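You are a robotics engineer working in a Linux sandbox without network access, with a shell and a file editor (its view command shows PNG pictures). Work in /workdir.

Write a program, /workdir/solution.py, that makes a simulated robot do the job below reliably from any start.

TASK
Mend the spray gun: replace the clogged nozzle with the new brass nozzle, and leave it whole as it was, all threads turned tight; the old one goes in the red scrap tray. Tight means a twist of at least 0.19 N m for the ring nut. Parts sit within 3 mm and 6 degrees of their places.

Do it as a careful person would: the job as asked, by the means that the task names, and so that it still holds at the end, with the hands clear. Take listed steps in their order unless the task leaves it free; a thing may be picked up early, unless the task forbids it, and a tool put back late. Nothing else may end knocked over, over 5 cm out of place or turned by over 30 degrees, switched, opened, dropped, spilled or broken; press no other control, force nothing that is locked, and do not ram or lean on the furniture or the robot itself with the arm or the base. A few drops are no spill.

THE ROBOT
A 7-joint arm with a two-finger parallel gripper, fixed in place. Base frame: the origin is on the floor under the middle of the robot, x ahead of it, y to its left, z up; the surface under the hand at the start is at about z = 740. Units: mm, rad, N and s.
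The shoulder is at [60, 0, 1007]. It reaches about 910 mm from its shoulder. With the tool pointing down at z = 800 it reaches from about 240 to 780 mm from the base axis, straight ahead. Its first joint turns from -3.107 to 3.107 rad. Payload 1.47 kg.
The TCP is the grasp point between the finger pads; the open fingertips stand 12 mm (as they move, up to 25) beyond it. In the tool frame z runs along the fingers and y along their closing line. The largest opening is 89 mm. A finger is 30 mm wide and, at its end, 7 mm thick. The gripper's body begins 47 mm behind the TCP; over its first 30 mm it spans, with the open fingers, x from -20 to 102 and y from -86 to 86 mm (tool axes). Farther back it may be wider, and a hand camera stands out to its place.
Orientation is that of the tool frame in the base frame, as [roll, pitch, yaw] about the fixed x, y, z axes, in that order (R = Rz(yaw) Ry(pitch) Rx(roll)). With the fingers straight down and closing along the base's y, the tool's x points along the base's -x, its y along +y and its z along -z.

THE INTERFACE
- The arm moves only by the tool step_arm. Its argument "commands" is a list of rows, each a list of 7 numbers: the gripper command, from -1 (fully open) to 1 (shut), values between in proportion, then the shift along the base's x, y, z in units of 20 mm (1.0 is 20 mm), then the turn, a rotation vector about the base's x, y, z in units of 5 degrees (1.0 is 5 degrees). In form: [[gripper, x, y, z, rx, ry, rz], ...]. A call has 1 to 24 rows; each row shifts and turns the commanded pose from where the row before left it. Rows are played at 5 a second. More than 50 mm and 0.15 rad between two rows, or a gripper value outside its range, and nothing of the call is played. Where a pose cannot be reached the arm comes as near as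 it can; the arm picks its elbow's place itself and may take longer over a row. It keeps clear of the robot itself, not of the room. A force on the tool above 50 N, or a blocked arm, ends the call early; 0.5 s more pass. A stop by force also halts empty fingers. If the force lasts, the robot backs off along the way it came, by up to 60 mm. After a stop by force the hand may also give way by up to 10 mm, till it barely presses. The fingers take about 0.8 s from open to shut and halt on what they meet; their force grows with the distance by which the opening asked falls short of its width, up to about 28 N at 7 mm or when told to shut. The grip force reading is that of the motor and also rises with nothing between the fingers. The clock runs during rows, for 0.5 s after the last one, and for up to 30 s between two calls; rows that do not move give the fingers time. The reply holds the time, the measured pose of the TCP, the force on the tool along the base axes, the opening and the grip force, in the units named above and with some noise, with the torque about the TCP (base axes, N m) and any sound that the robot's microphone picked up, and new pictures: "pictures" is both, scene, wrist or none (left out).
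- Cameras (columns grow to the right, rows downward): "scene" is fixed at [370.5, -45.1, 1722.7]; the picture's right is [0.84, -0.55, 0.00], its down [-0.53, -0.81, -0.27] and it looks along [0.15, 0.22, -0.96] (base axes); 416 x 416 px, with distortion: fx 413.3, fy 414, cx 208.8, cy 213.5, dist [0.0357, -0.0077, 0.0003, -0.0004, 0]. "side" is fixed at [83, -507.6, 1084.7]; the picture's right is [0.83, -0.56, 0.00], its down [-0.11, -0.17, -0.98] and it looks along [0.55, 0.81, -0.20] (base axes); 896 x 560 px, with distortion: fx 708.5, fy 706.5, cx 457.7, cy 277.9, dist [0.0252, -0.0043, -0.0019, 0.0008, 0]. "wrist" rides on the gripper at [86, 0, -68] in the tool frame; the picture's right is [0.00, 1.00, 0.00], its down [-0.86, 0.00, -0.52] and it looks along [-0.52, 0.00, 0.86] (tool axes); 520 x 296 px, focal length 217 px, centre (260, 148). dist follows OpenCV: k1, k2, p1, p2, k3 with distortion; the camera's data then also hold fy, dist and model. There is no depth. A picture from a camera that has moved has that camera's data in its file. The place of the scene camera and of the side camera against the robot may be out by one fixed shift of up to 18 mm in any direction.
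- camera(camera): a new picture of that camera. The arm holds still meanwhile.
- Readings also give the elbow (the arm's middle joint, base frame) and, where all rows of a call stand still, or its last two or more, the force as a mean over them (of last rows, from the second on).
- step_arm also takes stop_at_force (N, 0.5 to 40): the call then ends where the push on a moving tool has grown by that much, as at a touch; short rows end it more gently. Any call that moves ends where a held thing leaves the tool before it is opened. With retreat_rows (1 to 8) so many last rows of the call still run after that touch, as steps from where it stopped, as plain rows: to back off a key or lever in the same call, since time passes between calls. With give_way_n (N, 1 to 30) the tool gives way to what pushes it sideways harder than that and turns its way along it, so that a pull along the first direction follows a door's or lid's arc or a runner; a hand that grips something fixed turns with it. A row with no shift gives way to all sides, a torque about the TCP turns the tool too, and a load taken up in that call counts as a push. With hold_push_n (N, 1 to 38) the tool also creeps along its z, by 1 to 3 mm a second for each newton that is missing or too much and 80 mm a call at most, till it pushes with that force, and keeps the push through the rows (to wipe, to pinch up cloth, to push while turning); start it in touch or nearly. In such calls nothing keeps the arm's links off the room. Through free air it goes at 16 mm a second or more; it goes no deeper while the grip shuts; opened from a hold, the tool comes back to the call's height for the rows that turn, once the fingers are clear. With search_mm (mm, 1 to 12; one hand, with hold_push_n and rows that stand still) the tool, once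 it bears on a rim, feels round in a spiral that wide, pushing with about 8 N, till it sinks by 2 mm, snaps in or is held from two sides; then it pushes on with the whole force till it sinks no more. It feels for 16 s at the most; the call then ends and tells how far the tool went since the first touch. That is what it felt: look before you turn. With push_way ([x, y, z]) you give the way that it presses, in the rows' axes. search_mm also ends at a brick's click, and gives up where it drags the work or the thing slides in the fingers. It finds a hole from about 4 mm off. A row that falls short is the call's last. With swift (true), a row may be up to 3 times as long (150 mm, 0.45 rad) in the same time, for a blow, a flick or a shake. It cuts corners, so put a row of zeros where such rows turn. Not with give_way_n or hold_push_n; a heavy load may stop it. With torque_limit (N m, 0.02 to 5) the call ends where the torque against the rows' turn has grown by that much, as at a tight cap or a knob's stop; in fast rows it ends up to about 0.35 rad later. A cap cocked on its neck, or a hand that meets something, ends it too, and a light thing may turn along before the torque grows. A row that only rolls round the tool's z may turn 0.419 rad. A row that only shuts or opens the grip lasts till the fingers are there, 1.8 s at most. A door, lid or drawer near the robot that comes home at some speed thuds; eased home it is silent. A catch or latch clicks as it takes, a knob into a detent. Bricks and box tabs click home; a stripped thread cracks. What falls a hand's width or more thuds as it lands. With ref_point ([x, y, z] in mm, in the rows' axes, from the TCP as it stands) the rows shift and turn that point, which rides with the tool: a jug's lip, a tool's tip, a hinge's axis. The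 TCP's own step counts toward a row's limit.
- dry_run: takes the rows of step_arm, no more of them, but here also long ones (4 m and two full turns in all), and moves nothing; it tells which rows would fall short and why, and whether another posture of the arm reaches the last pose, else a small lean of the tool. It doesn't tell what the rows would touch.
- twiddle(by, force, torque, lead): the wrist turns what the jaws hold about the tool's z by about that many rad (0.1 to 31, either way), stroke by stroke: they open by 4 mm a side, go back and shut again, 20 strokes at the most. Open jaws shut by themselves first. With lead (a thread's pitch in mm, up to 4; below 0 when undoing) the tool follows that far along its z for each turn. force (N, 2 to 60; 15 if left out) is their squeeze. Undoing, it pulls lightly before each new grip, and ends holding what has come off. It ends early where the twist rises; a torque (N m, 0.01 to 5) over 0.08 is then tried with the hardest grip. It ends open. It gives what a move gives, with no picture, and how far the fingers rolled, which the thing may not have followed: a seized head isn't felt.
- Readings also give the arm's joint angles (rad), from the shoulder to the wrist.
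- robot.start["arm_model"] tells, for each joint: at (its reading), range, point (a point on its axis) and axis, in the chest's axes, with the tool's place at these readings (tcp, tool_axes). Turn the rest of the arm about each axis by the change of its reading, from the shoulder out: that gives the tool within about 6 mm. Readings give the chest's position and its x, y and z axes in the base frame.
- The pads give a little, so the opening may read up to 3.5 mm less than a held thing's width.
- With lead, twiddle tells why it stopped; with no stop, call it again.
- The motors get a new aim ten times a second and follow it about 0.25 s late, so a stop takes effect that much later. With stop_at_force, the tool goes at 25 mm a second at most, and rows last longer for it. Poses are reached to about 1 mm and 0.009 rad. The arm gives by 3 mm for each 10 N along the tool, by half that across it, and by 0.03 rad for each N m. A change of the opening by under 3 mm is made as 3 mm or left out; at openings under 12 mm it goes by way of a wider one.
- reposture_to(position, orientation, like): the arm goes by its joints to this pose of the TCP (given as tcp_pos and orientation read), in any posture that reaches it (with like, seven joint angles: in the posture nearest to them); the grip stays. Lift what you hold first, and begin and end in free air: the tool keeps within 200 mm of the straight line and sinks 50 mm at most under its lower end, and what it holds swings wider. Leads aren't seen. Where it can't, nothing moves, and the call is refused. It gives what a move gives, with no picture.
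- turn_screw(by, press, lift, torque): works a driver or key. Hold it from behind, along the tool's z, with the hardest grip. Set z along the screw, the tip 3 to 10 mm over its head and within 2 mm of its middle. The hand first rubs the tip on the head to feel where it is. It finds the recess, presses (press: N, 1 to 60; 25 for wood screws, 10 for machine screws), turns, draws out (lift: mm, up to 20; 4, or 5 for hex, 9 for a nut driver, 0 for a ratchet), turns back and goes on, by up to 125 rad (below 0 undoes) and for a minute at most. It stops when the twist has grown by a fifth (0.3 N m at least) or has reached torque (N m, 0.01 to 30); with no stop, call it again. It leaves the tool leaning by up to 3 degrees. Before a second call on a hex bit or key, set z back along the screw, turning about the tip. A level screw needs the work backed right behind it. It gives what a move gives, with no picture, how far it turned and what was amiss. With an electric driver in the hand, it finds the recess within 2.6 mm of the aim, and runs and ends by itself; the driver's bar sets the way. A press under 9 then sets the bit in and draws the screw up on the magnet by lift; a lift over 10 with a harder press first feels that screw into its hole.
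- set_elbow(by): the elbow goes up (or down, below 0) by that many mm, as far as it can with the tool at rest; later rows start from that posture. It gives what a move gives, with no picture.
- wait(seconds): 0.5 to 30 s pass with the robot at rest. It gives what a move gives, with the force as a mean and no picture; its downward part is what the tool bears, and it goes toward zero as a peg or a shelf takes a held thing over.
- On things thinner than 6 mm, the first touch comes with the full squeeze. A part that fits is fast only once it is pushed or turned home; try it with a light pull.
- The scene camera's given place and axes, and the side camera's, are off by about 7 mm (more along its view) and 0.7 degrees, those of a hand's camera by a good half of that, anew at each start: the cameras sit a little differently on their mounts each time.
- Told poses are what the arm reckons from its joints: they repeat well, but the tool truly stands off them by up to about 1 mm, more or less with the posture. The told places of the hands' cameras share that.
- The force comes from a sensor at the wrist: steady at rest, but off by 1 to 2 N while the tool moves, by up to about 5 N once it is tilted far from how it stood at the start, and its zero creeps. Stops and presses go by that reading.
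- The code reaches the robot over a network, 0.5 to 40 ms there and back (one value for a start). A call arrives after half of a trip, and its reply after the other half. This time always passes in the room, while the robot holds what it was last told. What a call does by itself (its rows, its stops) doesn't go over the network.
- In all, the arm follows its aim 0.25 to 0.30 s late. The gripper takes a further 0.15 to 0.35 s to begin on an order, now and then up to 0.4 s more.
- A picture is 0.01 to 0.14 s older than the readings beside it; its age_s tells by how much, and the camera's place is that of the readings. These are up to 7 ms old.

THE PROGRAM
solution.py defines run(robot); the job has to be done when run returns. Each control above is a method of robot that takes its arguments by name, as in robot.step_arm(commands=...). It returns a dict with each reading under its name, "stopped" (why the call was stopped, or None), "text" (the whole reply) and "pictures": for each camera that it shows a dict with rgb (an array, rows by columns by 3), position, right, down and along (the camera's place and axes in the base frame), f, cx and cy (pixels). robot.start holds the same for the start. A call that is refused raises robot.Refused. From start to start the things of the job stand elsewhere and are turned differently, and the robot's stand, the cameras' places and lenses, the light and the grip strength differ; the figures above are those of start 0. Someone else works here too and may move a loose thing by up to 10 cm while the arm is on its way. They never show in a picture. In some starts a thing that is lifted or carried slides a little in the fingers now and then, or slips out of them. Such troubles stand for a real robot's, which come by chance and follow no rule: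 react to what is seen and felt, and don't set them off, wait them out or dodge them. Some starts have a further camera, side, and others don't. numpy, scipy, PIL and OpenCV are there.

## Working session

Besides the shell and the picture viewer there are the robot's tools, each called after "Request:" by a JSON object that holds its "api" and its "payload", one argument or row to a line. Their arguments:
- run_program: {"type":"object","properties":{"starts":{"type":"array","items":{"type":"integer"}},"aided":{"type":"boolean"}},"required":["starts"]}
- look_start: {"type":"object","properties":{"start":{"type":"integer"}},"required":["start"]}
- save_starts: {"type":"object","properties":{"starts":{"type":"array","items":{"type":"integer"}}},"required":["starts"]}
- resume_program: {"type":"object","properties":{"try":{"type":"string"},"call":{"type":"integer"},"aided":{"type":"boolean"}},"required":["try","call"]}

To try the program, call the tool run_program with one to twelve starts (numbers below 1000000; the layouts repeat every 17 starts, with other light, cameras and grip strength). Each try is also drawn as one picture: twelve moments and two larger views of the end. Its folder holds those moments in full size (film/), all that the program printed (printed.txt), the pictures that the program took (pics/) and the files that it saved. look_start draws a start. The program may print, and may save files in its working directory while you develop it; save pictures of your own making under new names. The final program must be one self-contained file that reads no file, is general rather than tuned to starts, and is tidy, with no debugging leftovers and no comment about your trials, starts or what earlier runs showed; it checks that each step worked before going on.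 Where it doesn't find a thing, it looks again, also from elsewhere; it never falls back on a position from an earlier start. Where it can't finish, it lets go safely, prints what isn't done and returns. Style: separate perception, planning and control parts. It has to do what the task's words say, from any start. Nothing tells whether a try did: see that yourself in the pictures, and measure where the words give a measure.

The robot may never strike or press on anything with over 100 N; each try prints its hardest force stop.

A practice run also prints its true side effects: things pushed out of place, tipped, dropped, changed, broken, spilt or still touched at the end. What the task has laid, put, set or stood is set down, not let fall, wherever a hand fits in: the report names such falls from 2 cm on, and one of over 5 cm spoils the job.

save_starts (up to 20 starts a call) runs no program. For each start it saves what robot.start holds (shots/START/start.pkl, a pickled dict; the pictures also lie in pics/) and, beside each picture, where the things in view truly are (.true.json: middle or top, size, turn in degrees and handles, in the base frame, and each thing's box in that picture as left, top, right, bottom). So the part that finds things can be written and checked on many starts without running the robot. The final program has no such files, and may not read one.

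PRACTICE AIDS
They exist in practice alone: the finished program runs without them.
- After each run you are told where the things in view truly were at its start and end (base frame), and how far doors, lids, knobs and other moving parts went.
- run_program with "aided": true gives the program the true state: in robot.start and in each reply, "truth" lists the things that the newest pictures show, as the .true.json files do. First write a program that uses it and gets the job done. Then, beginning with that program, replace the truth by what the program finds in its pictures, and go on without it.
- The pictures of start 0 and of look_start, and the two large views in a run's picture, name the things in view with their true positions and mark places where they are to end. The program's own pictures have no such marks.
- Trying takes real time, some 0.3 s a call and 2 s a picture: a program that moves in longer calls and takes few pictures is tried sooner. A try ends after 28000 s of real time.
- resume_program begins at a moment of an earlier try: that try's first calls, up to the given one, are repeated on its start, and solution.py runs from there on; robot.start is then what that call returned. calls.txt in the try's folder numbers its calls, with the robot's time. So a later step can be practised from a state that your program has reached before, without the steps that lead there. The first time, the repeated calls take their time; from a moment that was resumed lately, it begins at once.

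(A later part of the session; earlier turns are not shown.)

View /tmp/m_scene_0.png

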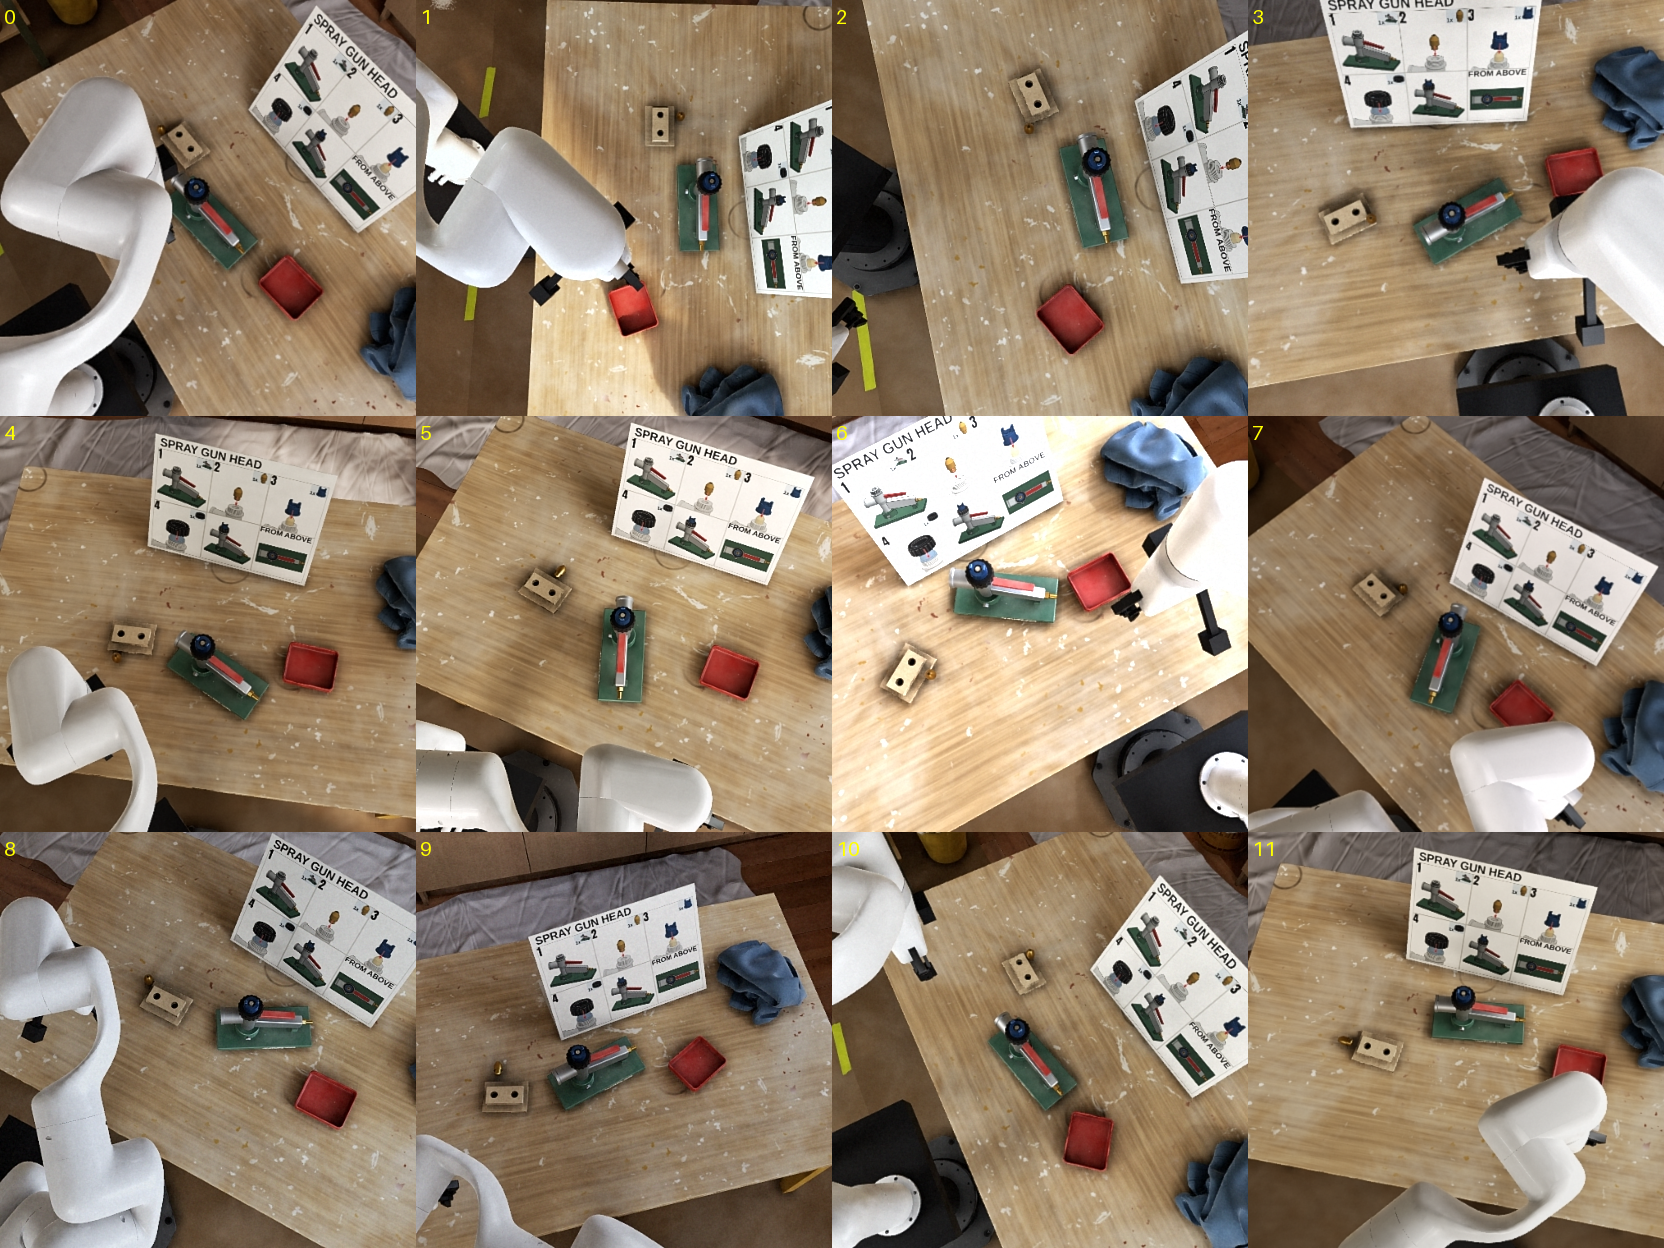

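View /tmp/m_wrist_0.png

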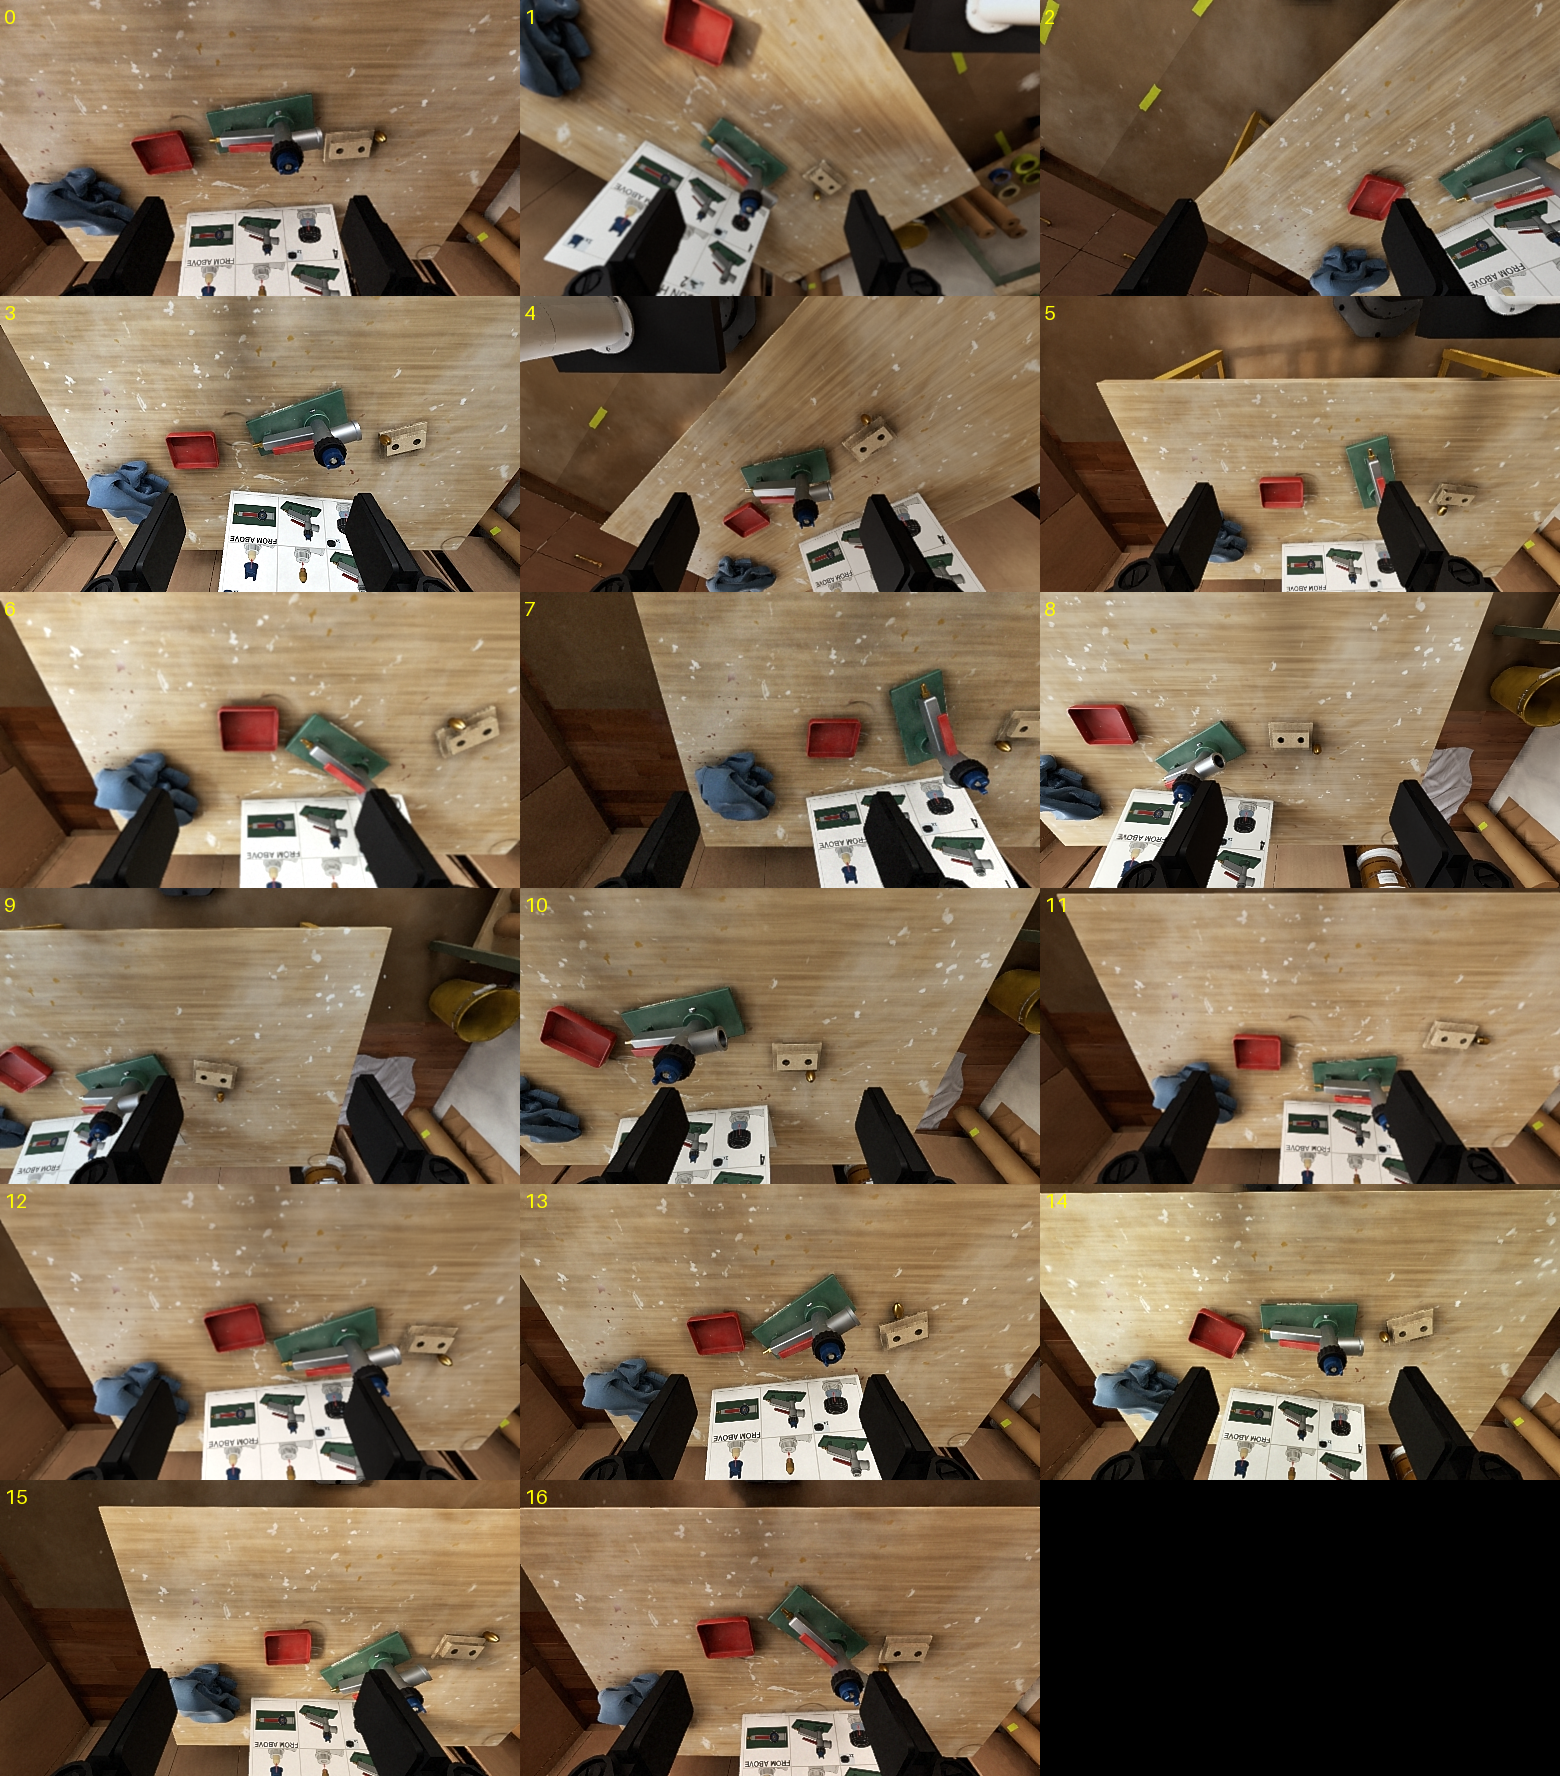

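View /tmp/m_side_0.png

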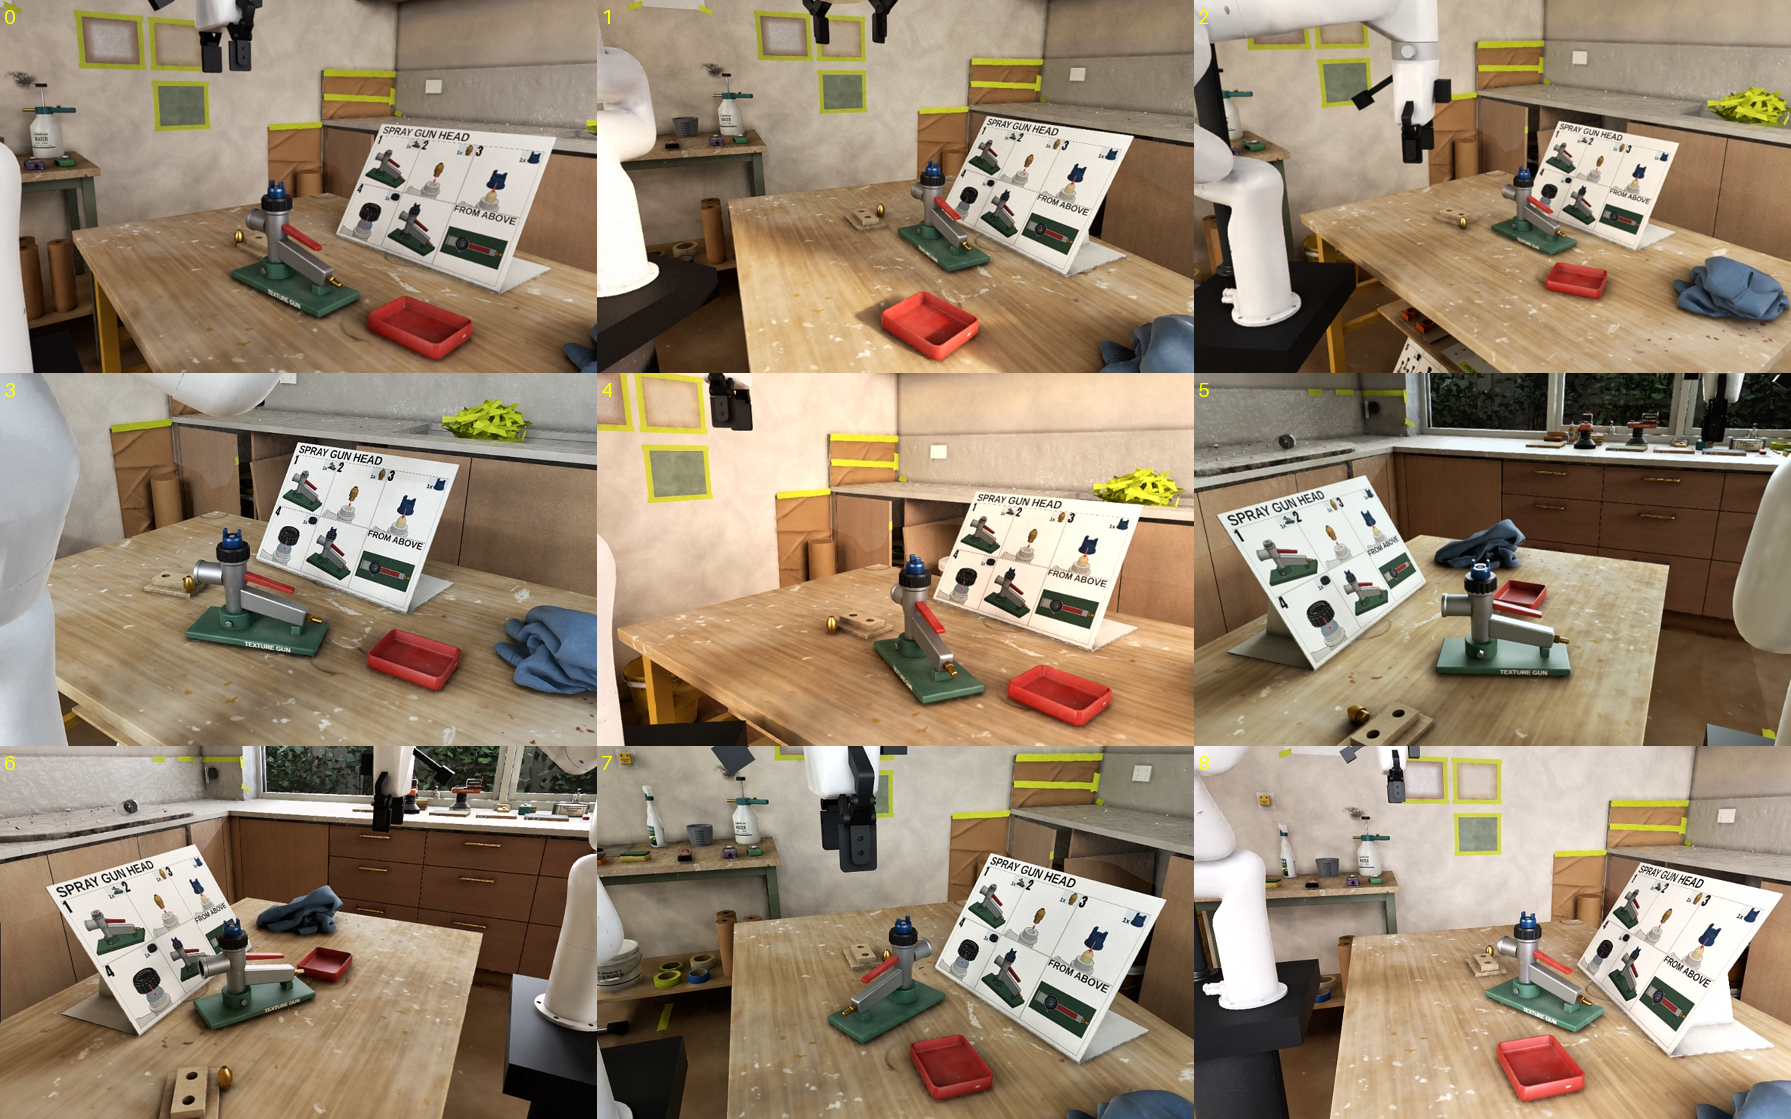

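View /tmp/m_side_9.png

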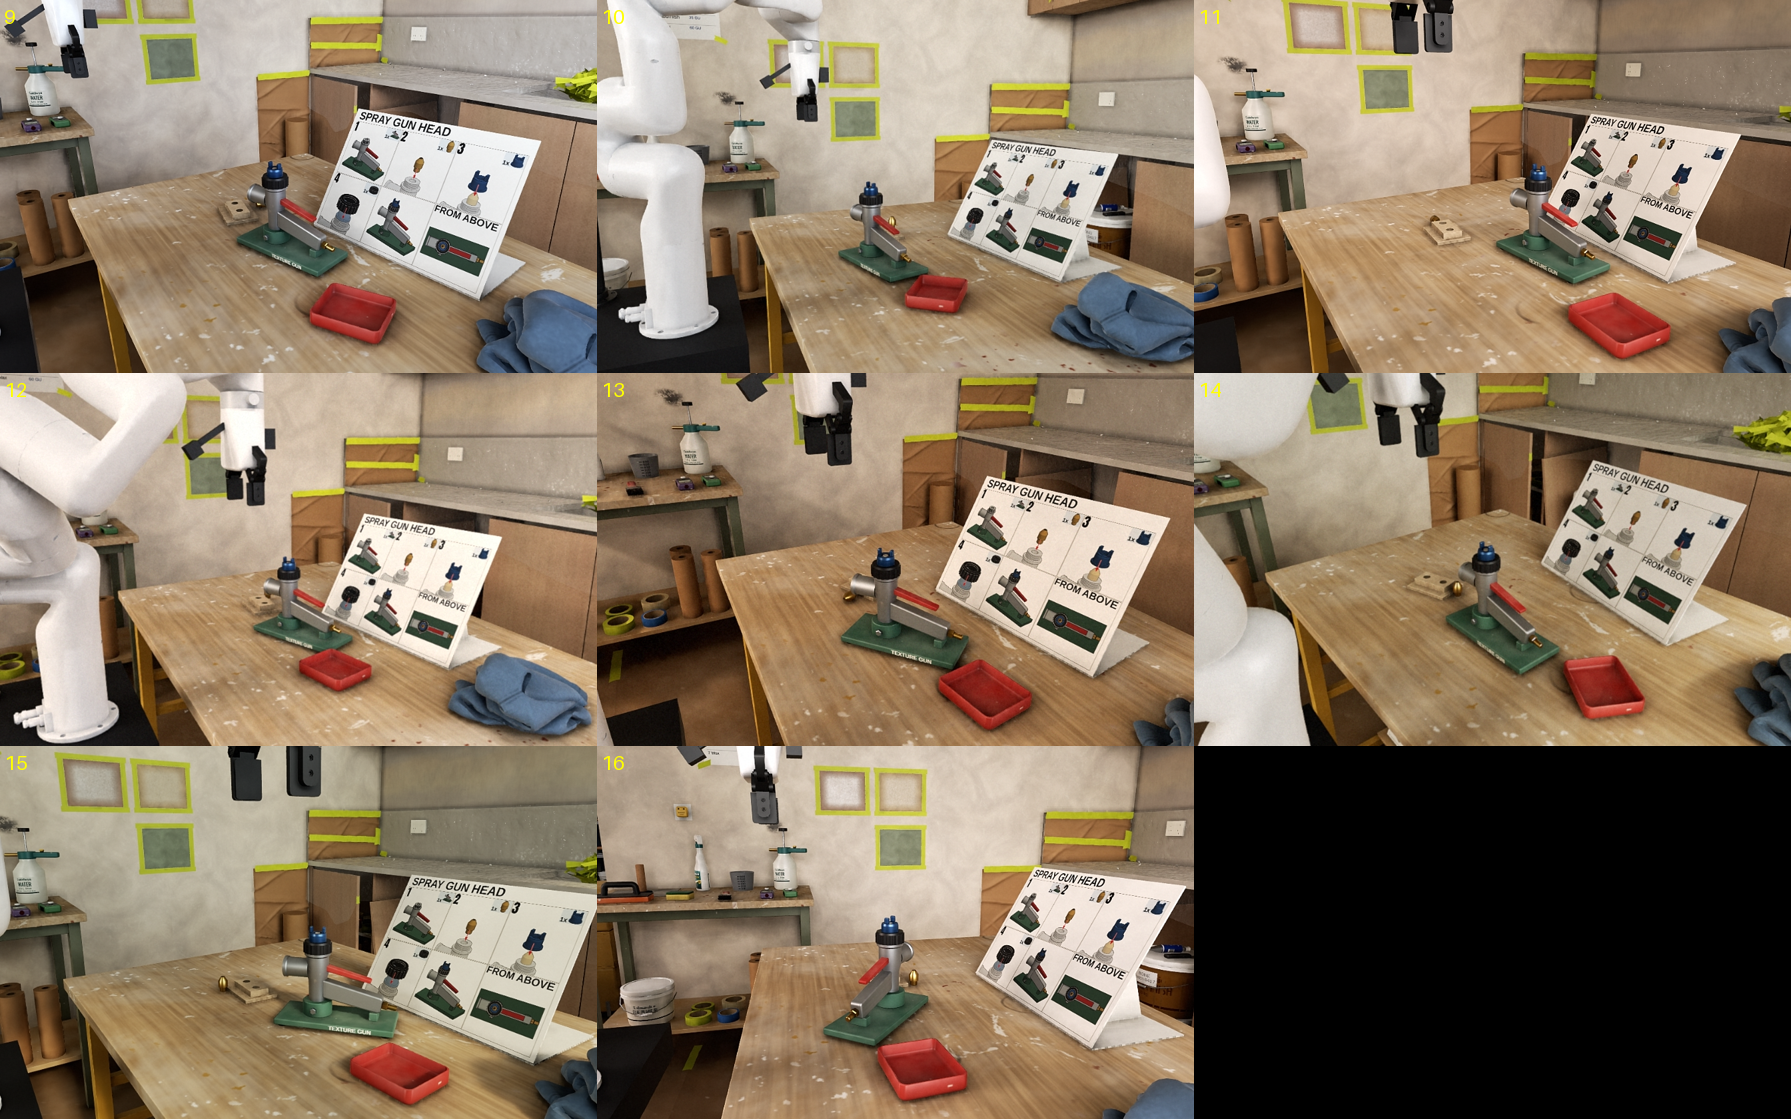

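```bash
cd /workdir && python3 -c "
from PIL import Image, ImageDraw
import json
M=Image.new('RGB',(6*300,6*250)); d=ImageDraw.Draw(M)
k=0
for i in range(17):
    for c in ['side','wrist']:
        T=json.load(open(f'shots/{i}/pics/000_{c}.true.json'))['things']
        t=[t for t in T if t['name']=='brass nozzle']
        if t and 'box' in t[0]:
            if c=='side': print(i,t[0])
            b=t[0]['box']; cx=(b[0]+b[2])/2; cy=(b[1]+b[3])/2
            r=48 if c=='side' else 36
            im=Image.open(f'shots/{i}/pics/000_{c}.png').crop((cx-r,cy-r*5/6,cx+r,cy+r*5/6)).resize((300,250),Image.BICUBIC)
            M.paste(im,((k%6)*300,(k//6)*250))
        d.text(((k%6)*300+3,(k//6)*250+3),f'{i} {c}',fill=(255,255,0),font_size=20)
        k+=1
M.save('/tmp/noz.png')
for i in range(17):
    T=json.load(open(f'shots/{i}/pics/000_scene.true.json'))['things']
    print(i,[ (t['centre'],t['yaw'],t['tilt'],t['foot_top_z']) for t in T if t['name']=='brass nozzle'])
"
```

```text
0 {'name': 'brass nozzle', 'centre': [545.0, 429.0, 758.0], 'size': [22.0, 22.0, 36.0], 'yaw': 88.0, 'tilt': 0, 'foot_top_z': [740.0, 776.0], 'box': [351, 344, 366, 368]}
1 {'name': 'brass nozzle', 'centre': [567.0, -313.0, 758.0], 'size': [22.0, 22.0, 36.0], 'yaw': -98.0, 'tilt': 0, 'foot_top_z': [740.0, 776.0], 'box': [420, 306, 432, 326]}
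2 {'name': 'brass nozzle', 'centre': [394.0, 462.0, 758.0], 'size': [22.0, 22.0, 36.0], 'yaw': 15.0, 'tilt': 0, 'foot_top_z': [740.0, 776.0], 'box': [398, 325, 409, 345]}
3 {'name': 'brass nozzle', 'centre': [559.0, 345.0, 768.0], 'size': [22.0, 22.0, 36.0], 'yaw': 34.0, 'tilt': 7, 'foot_top_z': [748.0, 787.0], 'box': [275, 304, 293, 331]}
4 {'name': 'brass nozzle', 'centre': [261.0, 544.0, 758.0], 'size': [22.0, 22.0, 36.0], 'yaw': -45.0, 'tilt': 0, 'foot_top_z': [740.0, 776.0], 'box': [344, 364, 360, 392]}
5 {'name': 'brass nozzle', 'centre': [638.0, 50.0, 751.0], 'size': [22.0, 22.0, 36.0], 'yaw': -102.0, 'tilt': 90, 'foot_top_z': [735.0, 766.0], 'box': [230, 497, 264, 526]}
6 {'name': 'brass nozzle', 'centre': [555.0, 459.0, 758.0], 'size': [22.0, 22.0, 36.0], 'yaw': -75.0, 'tilt': 0, 'foot_top_z': [740.0, 776.0], 'box': [326, 479, 349, 515]}
7 {'name': 'brass nozzle', 'centre': [607.0, 401.0, 758.0], 'size': [22.0, 22.0, 36.0], 'yaw': -63.0, 'tilt': 0, 'foot_top_z': [740.0, 776.0], 'box': [429, 305, 442, 323]}
8 {'name': 'brass nozzle', 'centre': [611.0, 92.0, 758.0], 'size': [22.0, 22.0, 36.0], 'yaw': -176.0, 'tilt': 0, 'foot_top_z': [740.0, 776.0], 'box': [437, 299, 450, 316]}
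9 {'name': 'brass nozzle', 'centre': [714.0, 207.0, 751.0], 'size': [22.0, 22.0, 36.0], 'yaw': -97.0, 'tilt': 90, 'foot_top_z': [736.0, 766.0], 'box': [383, 304, 400, 312]}
10 {'name': 'brass nozzle', 'centre': [616.0, 422.0, 767.0], 'size': [22.0, 22.0, 36.0], 'yaw': 172.0, 'tilt': 0, 'foot_top_z': [749.0, 785.0], 'box': [437, 325, 449, 341]}
11 {'name': 'brass nozzle', 'centre': [614.0, 452.0, 751.0], 'size': [22.0, 22.0, 36.0], 'yaw': 173.0, 'tilt': 90, 'foot_top_z': [736.0, 766.0], 'box': [354, 323, 369, 334]}
12 {'name': 'brass nozzle', 'centre': [615.0, 436.0, 767.0], 'size': [22.0, 22.0, 36.0], 'yaw': 94.0, 'tilt': 0, 'foot_top_z': [749.0, 785.0], 'box': [396, 328, 407, 339]}
13 {'name': 'brass nozzle', 'centre': [539.0, 408.0, 751.0], 'size': [22.0, 22.0, 36.0], 'yaw': 115.0, 'tilt': 90, 'foot_top_z': [738.0, 764.0], 'box': [369, 327, 390, 343]}
14 {'name': 'brass nozzle', 'centre': [554.0, 348.0, 758.0], 'size': [22.0, 22.0, 36.0], 'yaw': 131.0, 'tilt': 0, 'foot_top_z': [740.0, 776.0], 'box': [388, 312, 403, 336]}
15 {'name': 'brass nozzle', 'centre': [582.0, 238.0, 758.0], 'size': [22.0, 22.0, 36.0], 'yaw': 10.0, 'tilt': 0, 'foot_top_z': [740.0, 776.0], 'box': [327, 346, 342, 369]}
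16 {'name': 'brass nozzle', 'centre': [659.0, 324.0, 758.0], 'size': [22.0, 22.0, 36.0], 'yaw': -163.0, 'tilt': 0, 'foot_top_z': [740.0, 776.0], 'box': [468, 336, 482, 360]}
0 [([545.0, 429.0, 758.0], 88.0, 0, [740.0, 776.0])]
1 [([567.0, -313.0, 758.0], -98.0, 0, [740.0, 776.0])]
2 [([394.0, 462.0, 758.0], 15.0, 0, [740.0, 776.0])]
3 [([559.0, 345.0, 768.0], 34.0, 7, [748.0, 787.0])]
4 [([261.0, 544.0, 758.0], -45.0, 0, [740.0, 776.0])]
5 [([638.0, 50.0, 751.0], -102.0, 90, [735.0, 766.0])]
6 [([555.0, 459.0, 758.0], -75.0, 0, [740.0, 776.0])]
7 [([607.0, 401.0, 758.0], -63.0, 0, [740.0, 776.0])]
8 [([611.0, 92.0, 758.0], -176.0, 0, [740.0, 776.0])]
9 [([714.0, 207.0, 751.0], -97.0, 90, [736.0, 766.0])]
10 [([616.0, 422.0, 767.0], 172.0, 0, [749.0, 785.0])]
11 [([614.0, 452.0, 751.0], 173.0, 90, [736.0, 766.0])]
12 [([615.0, 436.0, 767.0], 94.0, 0, [749.0, 785.0])]
13 [([539.0, 408.0, 751.0], 115.0, 90, [738.0, 764.0])]
14 [([554.0, 348.0, 758.0], 131.0, 0, [740.0, 776.0])]
15 [([582.0, 238.0, 758.0], 10.0, 0, [740.0, 776.0])]
16 [([659.0, 324.0, 758.0], -163.0, 0, [740.0, 776.0])]
```

View /tmp/noz.png

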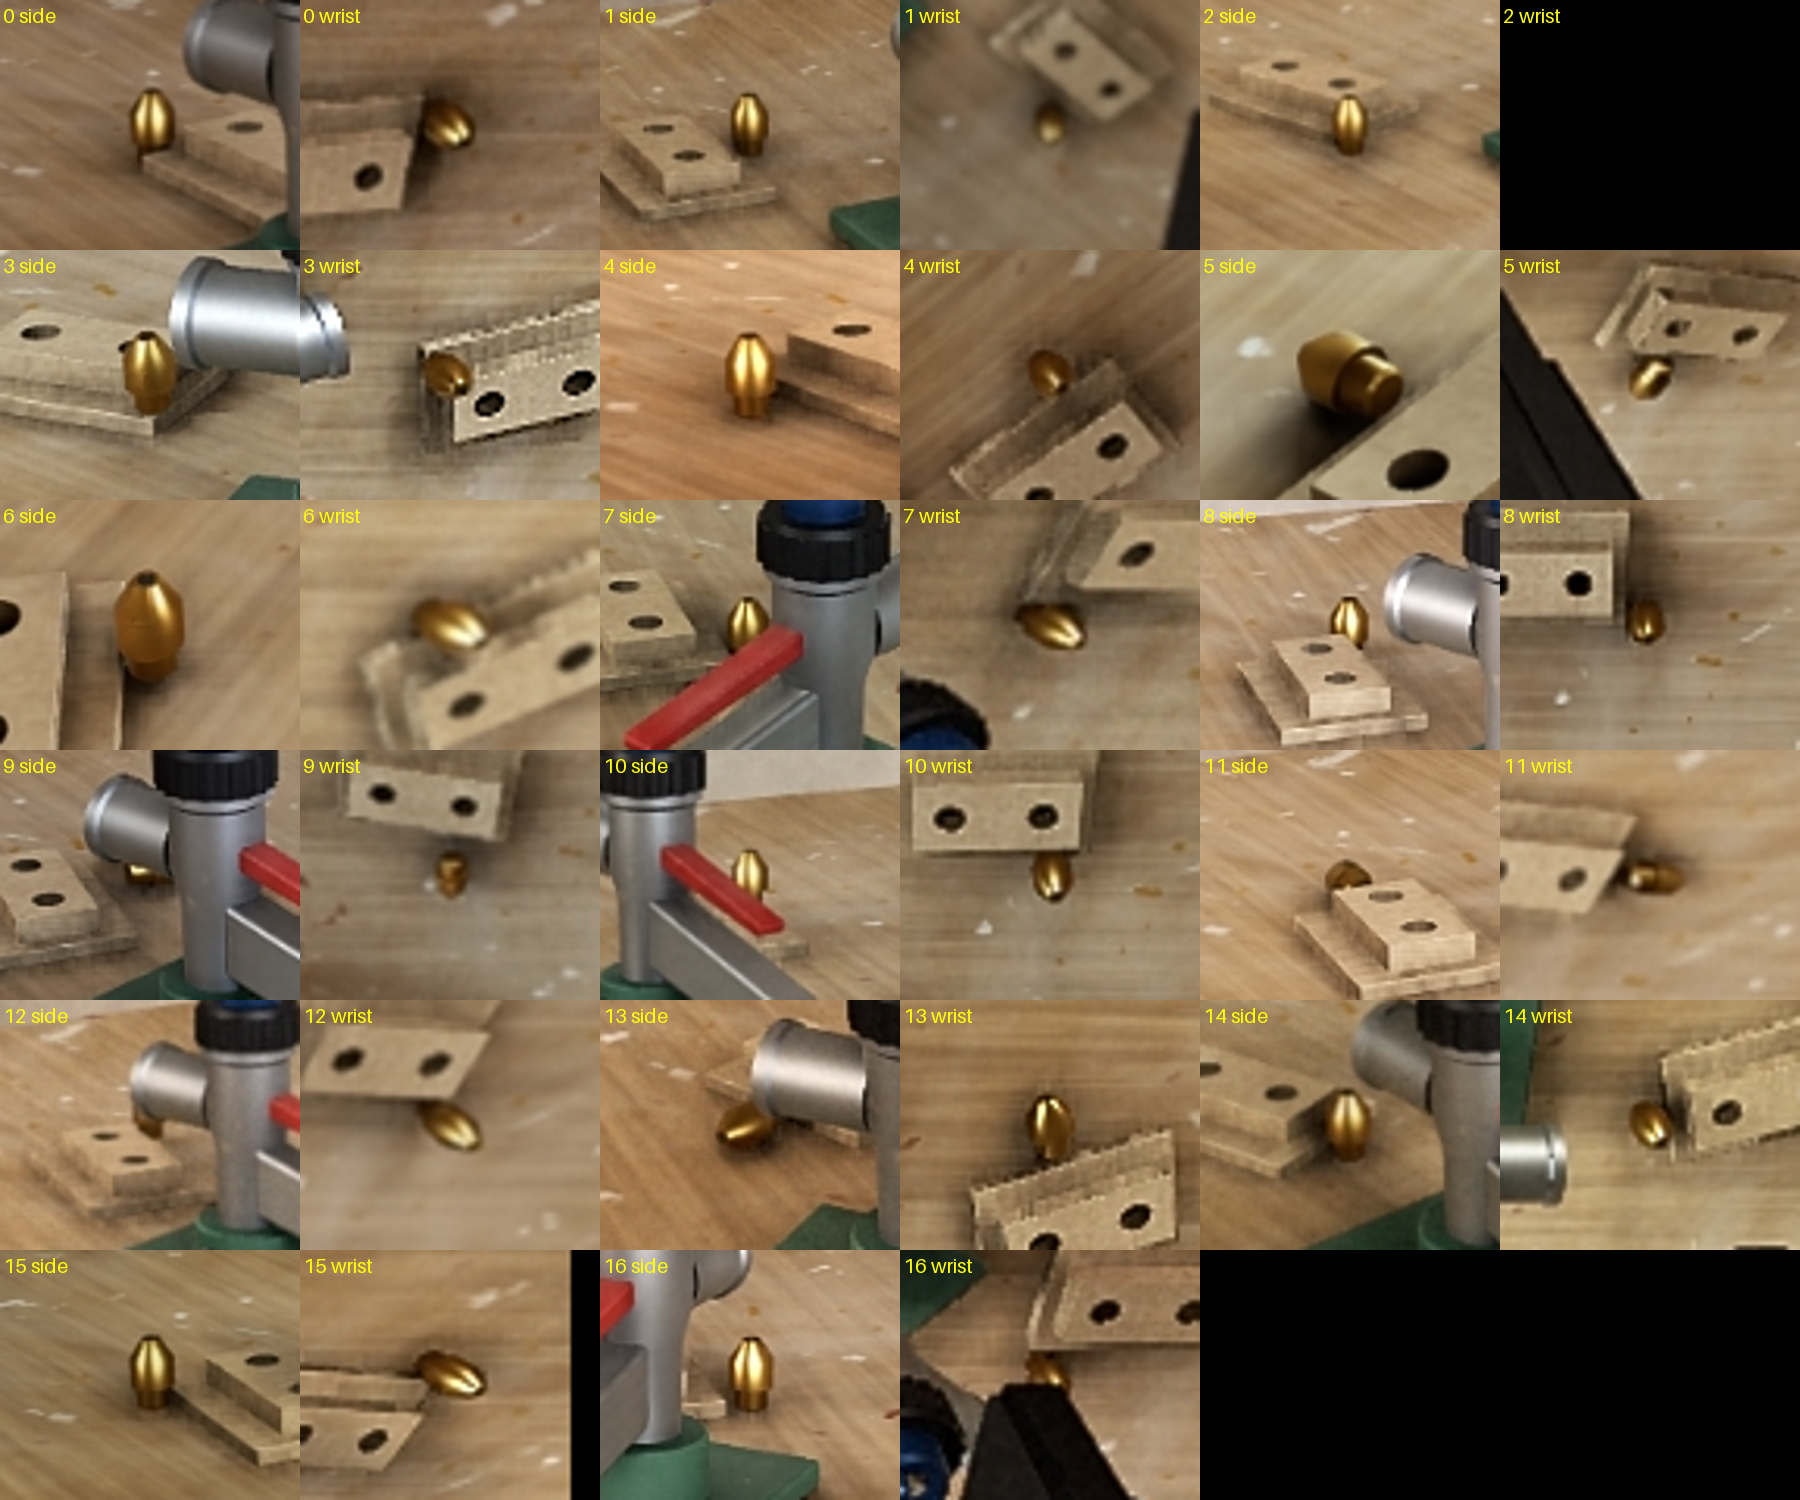

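```bash
mkdir -p /workdir/dev && cd /workdir && cat > dev/base.py <<'EOF'
import numpy as np, pickle, math
from scipy.spatial.transform import Rotation as Rot

def rot_of(r): return Rot.from_euler('xyz', r['orientation'])
def down(yaw):  # yaw = direction of tool x in base
    return Rot.from_euler('xyz',[math.pi,0,yaw])
def grip_for(w): return float(np.clip(1-2*w/89.0,-1,1))

class Arm:
    def __init__(s, robot):
        s.robot=robot; s.last=robot.start; s.g=-1.0; s.n=0; s.shots=[]
    @property
    def p(s): return np.array(s.last['tcp_pos'],float)
    @property
    def R(s): return rot_of(s.last)
    def log(s,tag,r,full=False):
        s.last=r
        print(tag,'| t',r['t'],'p',r['tcp_pos'],'o',r['orientation'],'F',r['force'],'M',r['moment'],'w',r['width'],r['finger_force'],'j7',r['joint angles'][6],'stop',r['stopped'])
        if full: print('   TEXT:',r['text'].replace('\n',' ; '))
        return r
    def rows(s,rows,tag='rows',full=False,**kw):
        return s.log(tag,s.robot.step_arm(commands=[list(map(float,x)) for x in rows],**kw),full)
    def move(s,p=None,R=None,step=30,tag='move',full=False,settle=1,**kw):
        p=s.p if p is None else np.array(p,float); R=s.R if R is None else R
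        d=p-s.p; w=(R*s.R.inv()).as_rotvec()
        n=max(1,int(np.ceil(max(np.linalg.norm(d)/step,np.linalg.norm(w)/0.14))))
        rows=[[s.g,*(d/n/20),*(np.degrees(w)/n/5)]]*n+[[s.g,0,0,0,0,0,0]]*settle
        while rows:
            r=s.rows(rows[:24],tag,full,**kw); rows=rows[24:]
            if r['stopped']: break
        return r
    def grip(s,g,n=3):
        s.g=g; return s.rows([[g,0,0,0,0,0,0]]*n,'grip')
    def shot(s,tag,cam='wrist'):
        r=s.robot.camera(camera=cam)
        pic=r['pictures'][cam]
        s.shots.append(dict(tag=tag,cam=cam,pic=pic,read={k:v for k,v in r.items() if k not in('pictures',)}))
        return r
    def save(s): pickle.dump(s.shots,open('shots.pkl','wb'))
def truth(r,name):
    for t in r.get('truth',[]):
        if t['name']==name: return t
EOF
cat > dev/e1.py <<'EOF'
def run(robot):
    a=Arm(robot)
    print(robot.start['truth'])
    c=np.array(truth(robot.start,'ring nut')['centre'])
    a.move([c[0],c[1],1020],down(math.pi),full=True)
    a.move([c[0],c[1],1020],down(math.pi))
    r=a.shot('h1020'); print(r.keys()); print(r['text'])
    a.move([c[0],c[1],960],down(math.pi)); a.shot('h960')
    a.move([c[0],c[1],960],down(math.pi/2)); a.shot('h960b')
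    a.move([c[0],c[1],960],down(0.2)); a.shot('h960c')
    a.move([c[0],c[1],960],down(math.pi/2))
    a.move([c[0],c[1],900],down(math.pi/2),step=15); a.shot('h900'); a.shot('h900','side')
    a.grip(1); a.shot('shut'); a.shot('shut','side')
    r=a.log('tw',robot.twiddle(by=-3,force=30,lead=-1.5),True)
    r=a.shot('tw1','side'); print(r['truth'])
    r=a.log('tw',robot.twiddle(by=-25,force=30,lead=-1.5),True)
    r=a.shot('tw2','side'); print(r['truth'])
    a.shot('tw2')
    a.save()
EOF
cat dev/base.py dev/e1.py > solution.py
```

```text
(no output)
```

Request:
{"api": "run_program", "payload": {
  "starts": [0],
  "aided": true
}}

```text
start 0: the program ran to its end; ended at 105 s after 21 calls; force stops 0; side effects: none; picture: runs/002_start0/film.png
truly, at the start (base frame, mm): plaster spray gun middle [517.0, 159.0, 818.0], turned -79.0 degrees; brass nozzle middle [545.0, 429.0, 758.0], turned 88.0 degrees; air cap middle [510.0, 198.0, 914.0], turned -79.0 degrees; ring nut middle [510.0, 198.0, 893.0], turned -79.0 degrees; clogged nozzle middle [510.0, 198.0, 902.0], turned -79.0 degrees; gun scrap top [587.0, -76.0, 744.0], turned -80.0 degrees
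truly, at the end (base frame, mm): plaster spray gun middle [517.0, 159.0, 818.0], turned -79.0 degrees; brass nozzle middle [545.0, 429.0, 758.0], turned 88.0 degrees; air cap middle [510.0, 198.0, 914.0], turned -79.0 degrees; ring nut middle [510.0, 198.0, 901.0], turned 123.0 degrees; clogged nozzle middle [510.0, 198.0, 902.0], turned -79.0 degrees; gun scrap top [587.0, -76.0, 744.0], turned -80.0 degrees; spares board middle [577.0, 365.0, 751.0], turned -85.0 degrees; red scrap tray middle [587.0, -76.0, 752.0], turned -80.0 degrees; spray gun leaflet middle [882.0, 157.0, 873.0], turned -85.0 degrees
{'name': 'clogged nozzle', 'centre': [510.0, 198.0, 902.0], 'size': [22.0, 22.0, 36.0], 'yaw': -79.0, 'tilt': 0, 'foot_top_z': [884.0, 920.0]}, {'name': 'gun scrap', 'top': [587.0, -76.0, 744.0], 'size': [114.0, 94.0], 'yaw': -80.0}, {'name': 'spares board', 'centre': [577.0, 365.0, 751.0], 'size': [110.0, 80.0, 23.0], 'yaw': -85.0, 'tilt': 0, 'foot_top_z': [740.0, 763.0]}, {'name': 'red scrap tray', 'centre': [587.0, -76.0, 752.0], 'size': [120.0, 100.0, 25.0], 'yaw': -80.0, 'tilt': 0, 'foot_top_z': [740.0, 765.0]}, {'name': 'spray gun leaflet', 'centre': [882.0, 157.0, 873.0], 'size': [420.0, 193.0, 265.0], 'yaw': -85.0, 'tilt': 0, 'foot_top_z': [740.0, 1005.0]}]
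tw | t 105.4 p [510.0, 198.0, 908.7] o [3.136, -0.006, 2.986] F [0.1, 0.4, -0.2] M [-0.06, 0.02, 0.0] w 69.4 0.0 j7 -2.574 stop None
   TEXT: t: 105.4 ; tcp_pos: [510.0, 198.0, 908.7] ; orientation: [3.136, -0.006, 2.986] ; force: [0.1, 0.4, -0.2] ; mean force: [-0.14, 0.25, -0.13] ; moment: [-0.06, 0.02, 0.0] ; width: 69.4 ; finger_force: 0.0 ; joint angles: [0.367, 0.134, 0.047, 2.053, 0.002, 0.955, -2.574] ; elbow: [143.9, 34.9, 1290.3] ; chest position: [0.0, 0.0, 1006.8] ; chest axes: [[1.0, 0.0, 0.0], [0.0, 1.0, 0.0], [0.0, 0.0, 1.0]] ; fingers rolled: -13.09 ; strokes: 5
[{'name': 'plaster spray gun', 'centre': [517.0, 159.0, 818.0], 'size': [231.0, 104.0, 156.0], 'yaw': -79.0, 'tilt': 0, 'foot_top_z': [740.0, 896.0]}, {'name': 'brass nozzle', 'centre': [545.0, 429.0, 758.0], 'size': [22.0, 22.0, 36.0], 'yaw': 88.0, 'tilt': 0, 'foot_top_z': [740.0, 776.0]}, {'name': 'air cap', 'centre': [510.0, 198.0, 914.0], 'size': [39.0, 39.0, 36.0], 'yaw': -79.0, 'tilt': 0, 'foot_top_z': [896.0, 932.0]}, {'name': 'ring nut', 'centre': [510.0, 198.0, 901.0], 'size': [54.0, 54.0, 22.0], 'yaw': 123.0, 'tilt': 0, 'foot_top_z': [890.0, 912.0]}, {'name': 'clogged nozzle', 'centre': [510.0, 198.0, 902.0], 'size': [22.0, 22.0, 36.0], 'yaw': -79.0, 'tilt': 0, 'foot_top_z': [884.0, 920.0]}, {'name': 'gun scrap', 'top': [587.0, -76.0, 744.0], 'size': [114.0, 94.0], 'yaw': -80.0}, {'name': 'spares board', 'centre': [577.0, 365.0, 751.0], 'size': [110.0, 80.0, 23.0], 'yaw': -85.0, 'tilt': 0, 'foot_top_z': [740.0, 763.0]}, {'name': 'red scrap tray', 'centre': [587.0, -76.0, 752.0], 'size': [120.0, 100.0, 25.0], 'yaw': -80.0, 'tilt': 0, 'foot_top_z': [740.0, 765.0]}, {'name': 'spray gun leaflet', 'centre': [882.0, 157.0, 873.0], 'size': [420.0, 193.0, 265.0], 'yaw': -85.0, 'tilt': 0, 'foot_top_z':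 [740.0, 1005.0]}]
```

```bash
cd /workdir && ls -R runs/002_start0 | head -60; cut -c1-700 runs/002_start0/printed.txt | grep -v "^\[{"; cat runs/002_start0/calls.txt | cut -c1-200
```

```text
runs/002_start0:
calls.txt
film
film.png
pics
printed.txt
shots.pkl
solution.py

runs/002_start0/film:
00_0s.png
01_0s.png
02_7s.png
03_7s.png
04_13s.png
05_13s.png
06_43s.png
07_43s.png
08_105s.png
09_105s.png
10_105s.png
11_105s.png

runs/002_start0/pics:
000_scene.json
000_scene.png
000_side.json
000_side.png
000_wrist.json
000_wrist.png
003_wrist.json
003_wrist.png
005_wrist.json
005_wrist.png
008_wrist.json
008_wrist.png
010_wrist.json
010_wrist.png
014_wrist.json
014_wrist.png
015_side.json
015_side.png
017_wrist.json
017_wrist.png
018_side.json
018_side.png
021_side.json
021_side.png
024_side.json
024_side.png
025_wrist.json
025_wrist.png
move | t 2.0 p [510.4, 197.9, 1020.5] o [-3.142, 0.0, 3.14] F [0.1, 0.2, 0.1] M [-0.02, 0.01, 0.01] w 88.9 0.1 j7 -2.772 stop None
   TEXT: t: 2.0 ; tcp_pos: [510.4, 197.9, 1020.5] ; orientation: [-3.142, 0.0, 3.14] ; force: [0.1, 0.2, 0.1] ; moment: [-0.02, 0.01, 0.01] ; width: 88.9 ; finger_force: 0.1 ; joint angles: [1.271, 0.073, -0.885, 1.831, 0.059, 1.265, -2.772] ; elbow: [115.2, 39.9, 1297.1] ; joints allow a turn about the tool's z of: [6.283, -0.175] ; chest position: [0.0, 0.0, 1006.8] ; chest axes: [[1.0, 0.0, 0.0], [0.0, 1.0, 0.0], [0.0, 0.0, 1.0]]
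move | t 2.9 p [510.1, 198.1, 1020.5] o [-3.142, 0.0, 3.14] F [-0.1, 0.3, -0.2] M [-0.04, -0.02, 0.01] w 88.9 0.0 j7 -2.77 stop None
dict_keys(['stopped', 'text', 'taken', 'truth', 'pictures'])
taken
move | t 4.3 p [509.1, 197.8, 958.6] o [-3.142, 0.0, 3.14] F [-0.3, 0.1, -0.1] M [-0.02, -0.05, 0.01] w 88.9 0.0 j7 -2.8 stop None
move | t 7.4 p [511.3, 198.1, 960.8] o [3.141, 0.0, 1.578] F [-0.1, 0.0, -0.2] M [0.0, -0.02, 0.01] w 88.9 0.1 j7 -1.285 stop None
move | t 10.2 p [509.8, 198.5, 959.7] o [-3.139, -0.002, 0.197] F [-0.2, 0.1, -0.1] M [-0.02, -0.04, 0.01] w 88.9 0.1 j7 0.023 stop None
move | t 12.9 p [509.7, 197.3, 959.0] o [-3.14, 0.0, 1.575] F [0.1, 0.0, 0.1] M [0.0, 0.02, 0.0] w 88.9 0.1 j7 -1.271 stop None
move | t 14.5 p [510.2, 197.1, 900.0] o [-3.14, 0.002, 1.572] F [0.0, 0.2, 0.1] M [-0.04, 0.0, 0.0] w 88.9 0.0 j7 -1.346 stop None
grip | t 16.3 p [510.1, 197.6, 900.2] o [-3.14, 0.003, 1.569] F [-0.1, -0.1, 0.0] M [0.01, -0.02, 0.0] w 55.8 27.8 j7 -1.353 stop None
tw | t 43.3 p [510.3, 197.9, 901.7] o [3.136, 0.003, 2.464] F [0.1, 0.0, -0.2] M [-0.01, 0.01, 0.0] w 69.4 0.0 j7 -2.143 stop None
   TEXT: t: 43.3 ; tcp_pos: [510.3, 197.9, 901.7] ; orientation: [3.136, 0.003, 2.464] ; force: [0.1, 0.0, -0.2] ; mean force: [-0.19, 0.09, -0.25] ; moment: [-0.01, 0.01, 0.0] ; width: 69.4 ; finger_force: 0.0 ; joint angles: [1.023, 0.173, -0.634, 2.066, 0.127, 0.934, -2.143] ; elbow: [135.0, 63.0, 1288.1] ; chest position: [0.0, 0.0, 1006.8] ; chest axes: [[1.0, 0.0, 0.0], [0.0, 1.0, 0.0], [0.0, 0.0, 1.0]] ; fingers rolled: -3.002 ; strokes: 3
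tw | t 105.4 p [510.0, 198.0, 908.7] o [3.136, -0.006, 2.986] F [0.1, 0.4, -0.2] M [-0.06, 0.02, 0.0] w 69.4 0.0 j7 -2.574 stop None
   TEXT: t: 105.4 ; tcp_pos: [510.0, 198.0, 908.7] ; orientation: [3.136, -0.006, 2.986] ; force: [0.1, 0.4, -0.2] ; mean force: [-0.14, 0.25, -0.13] ; moment: [-0.06, 0.02, 0.0] ; width: 69.4 ; finger_force: 0.0 ; joint angles: [0.367, 0.134, 0.047, 2.053, 0.002, 0.955, -2.574] ; elbow: [143.9, 34.9, 1290.3] ; chest position: [0.0, 0.0, 1006.8] ; chest axes: [[1.0, 0.0, 0.0], [0.0, 1.0, 0.0], [0.0, 0.0, 1.0]] ; fingers rolled: -13.09 ; strokes: 5
1 2.0 s step_arm
2 2.9 s step_arm
3 2.9 s camera
4 4.3 s step_arm
5 4.3 s camera
6 7.4 s step_arm
7 7.4 s camera
8 10.2 s step_arm
9 10.2 s camera
10 12.9 s step_arm
11 14.5 s step_arm
12 14.5 s camera
13 14.5 s camera
14 16.3 s step_arm
15 16.3 s camera
16 16.3 s camera
17 43.3 s twiddle
18 43.3 s camera
19 105.4 s twiddle
20 105.4 s camera
21 105.4 s camera
```

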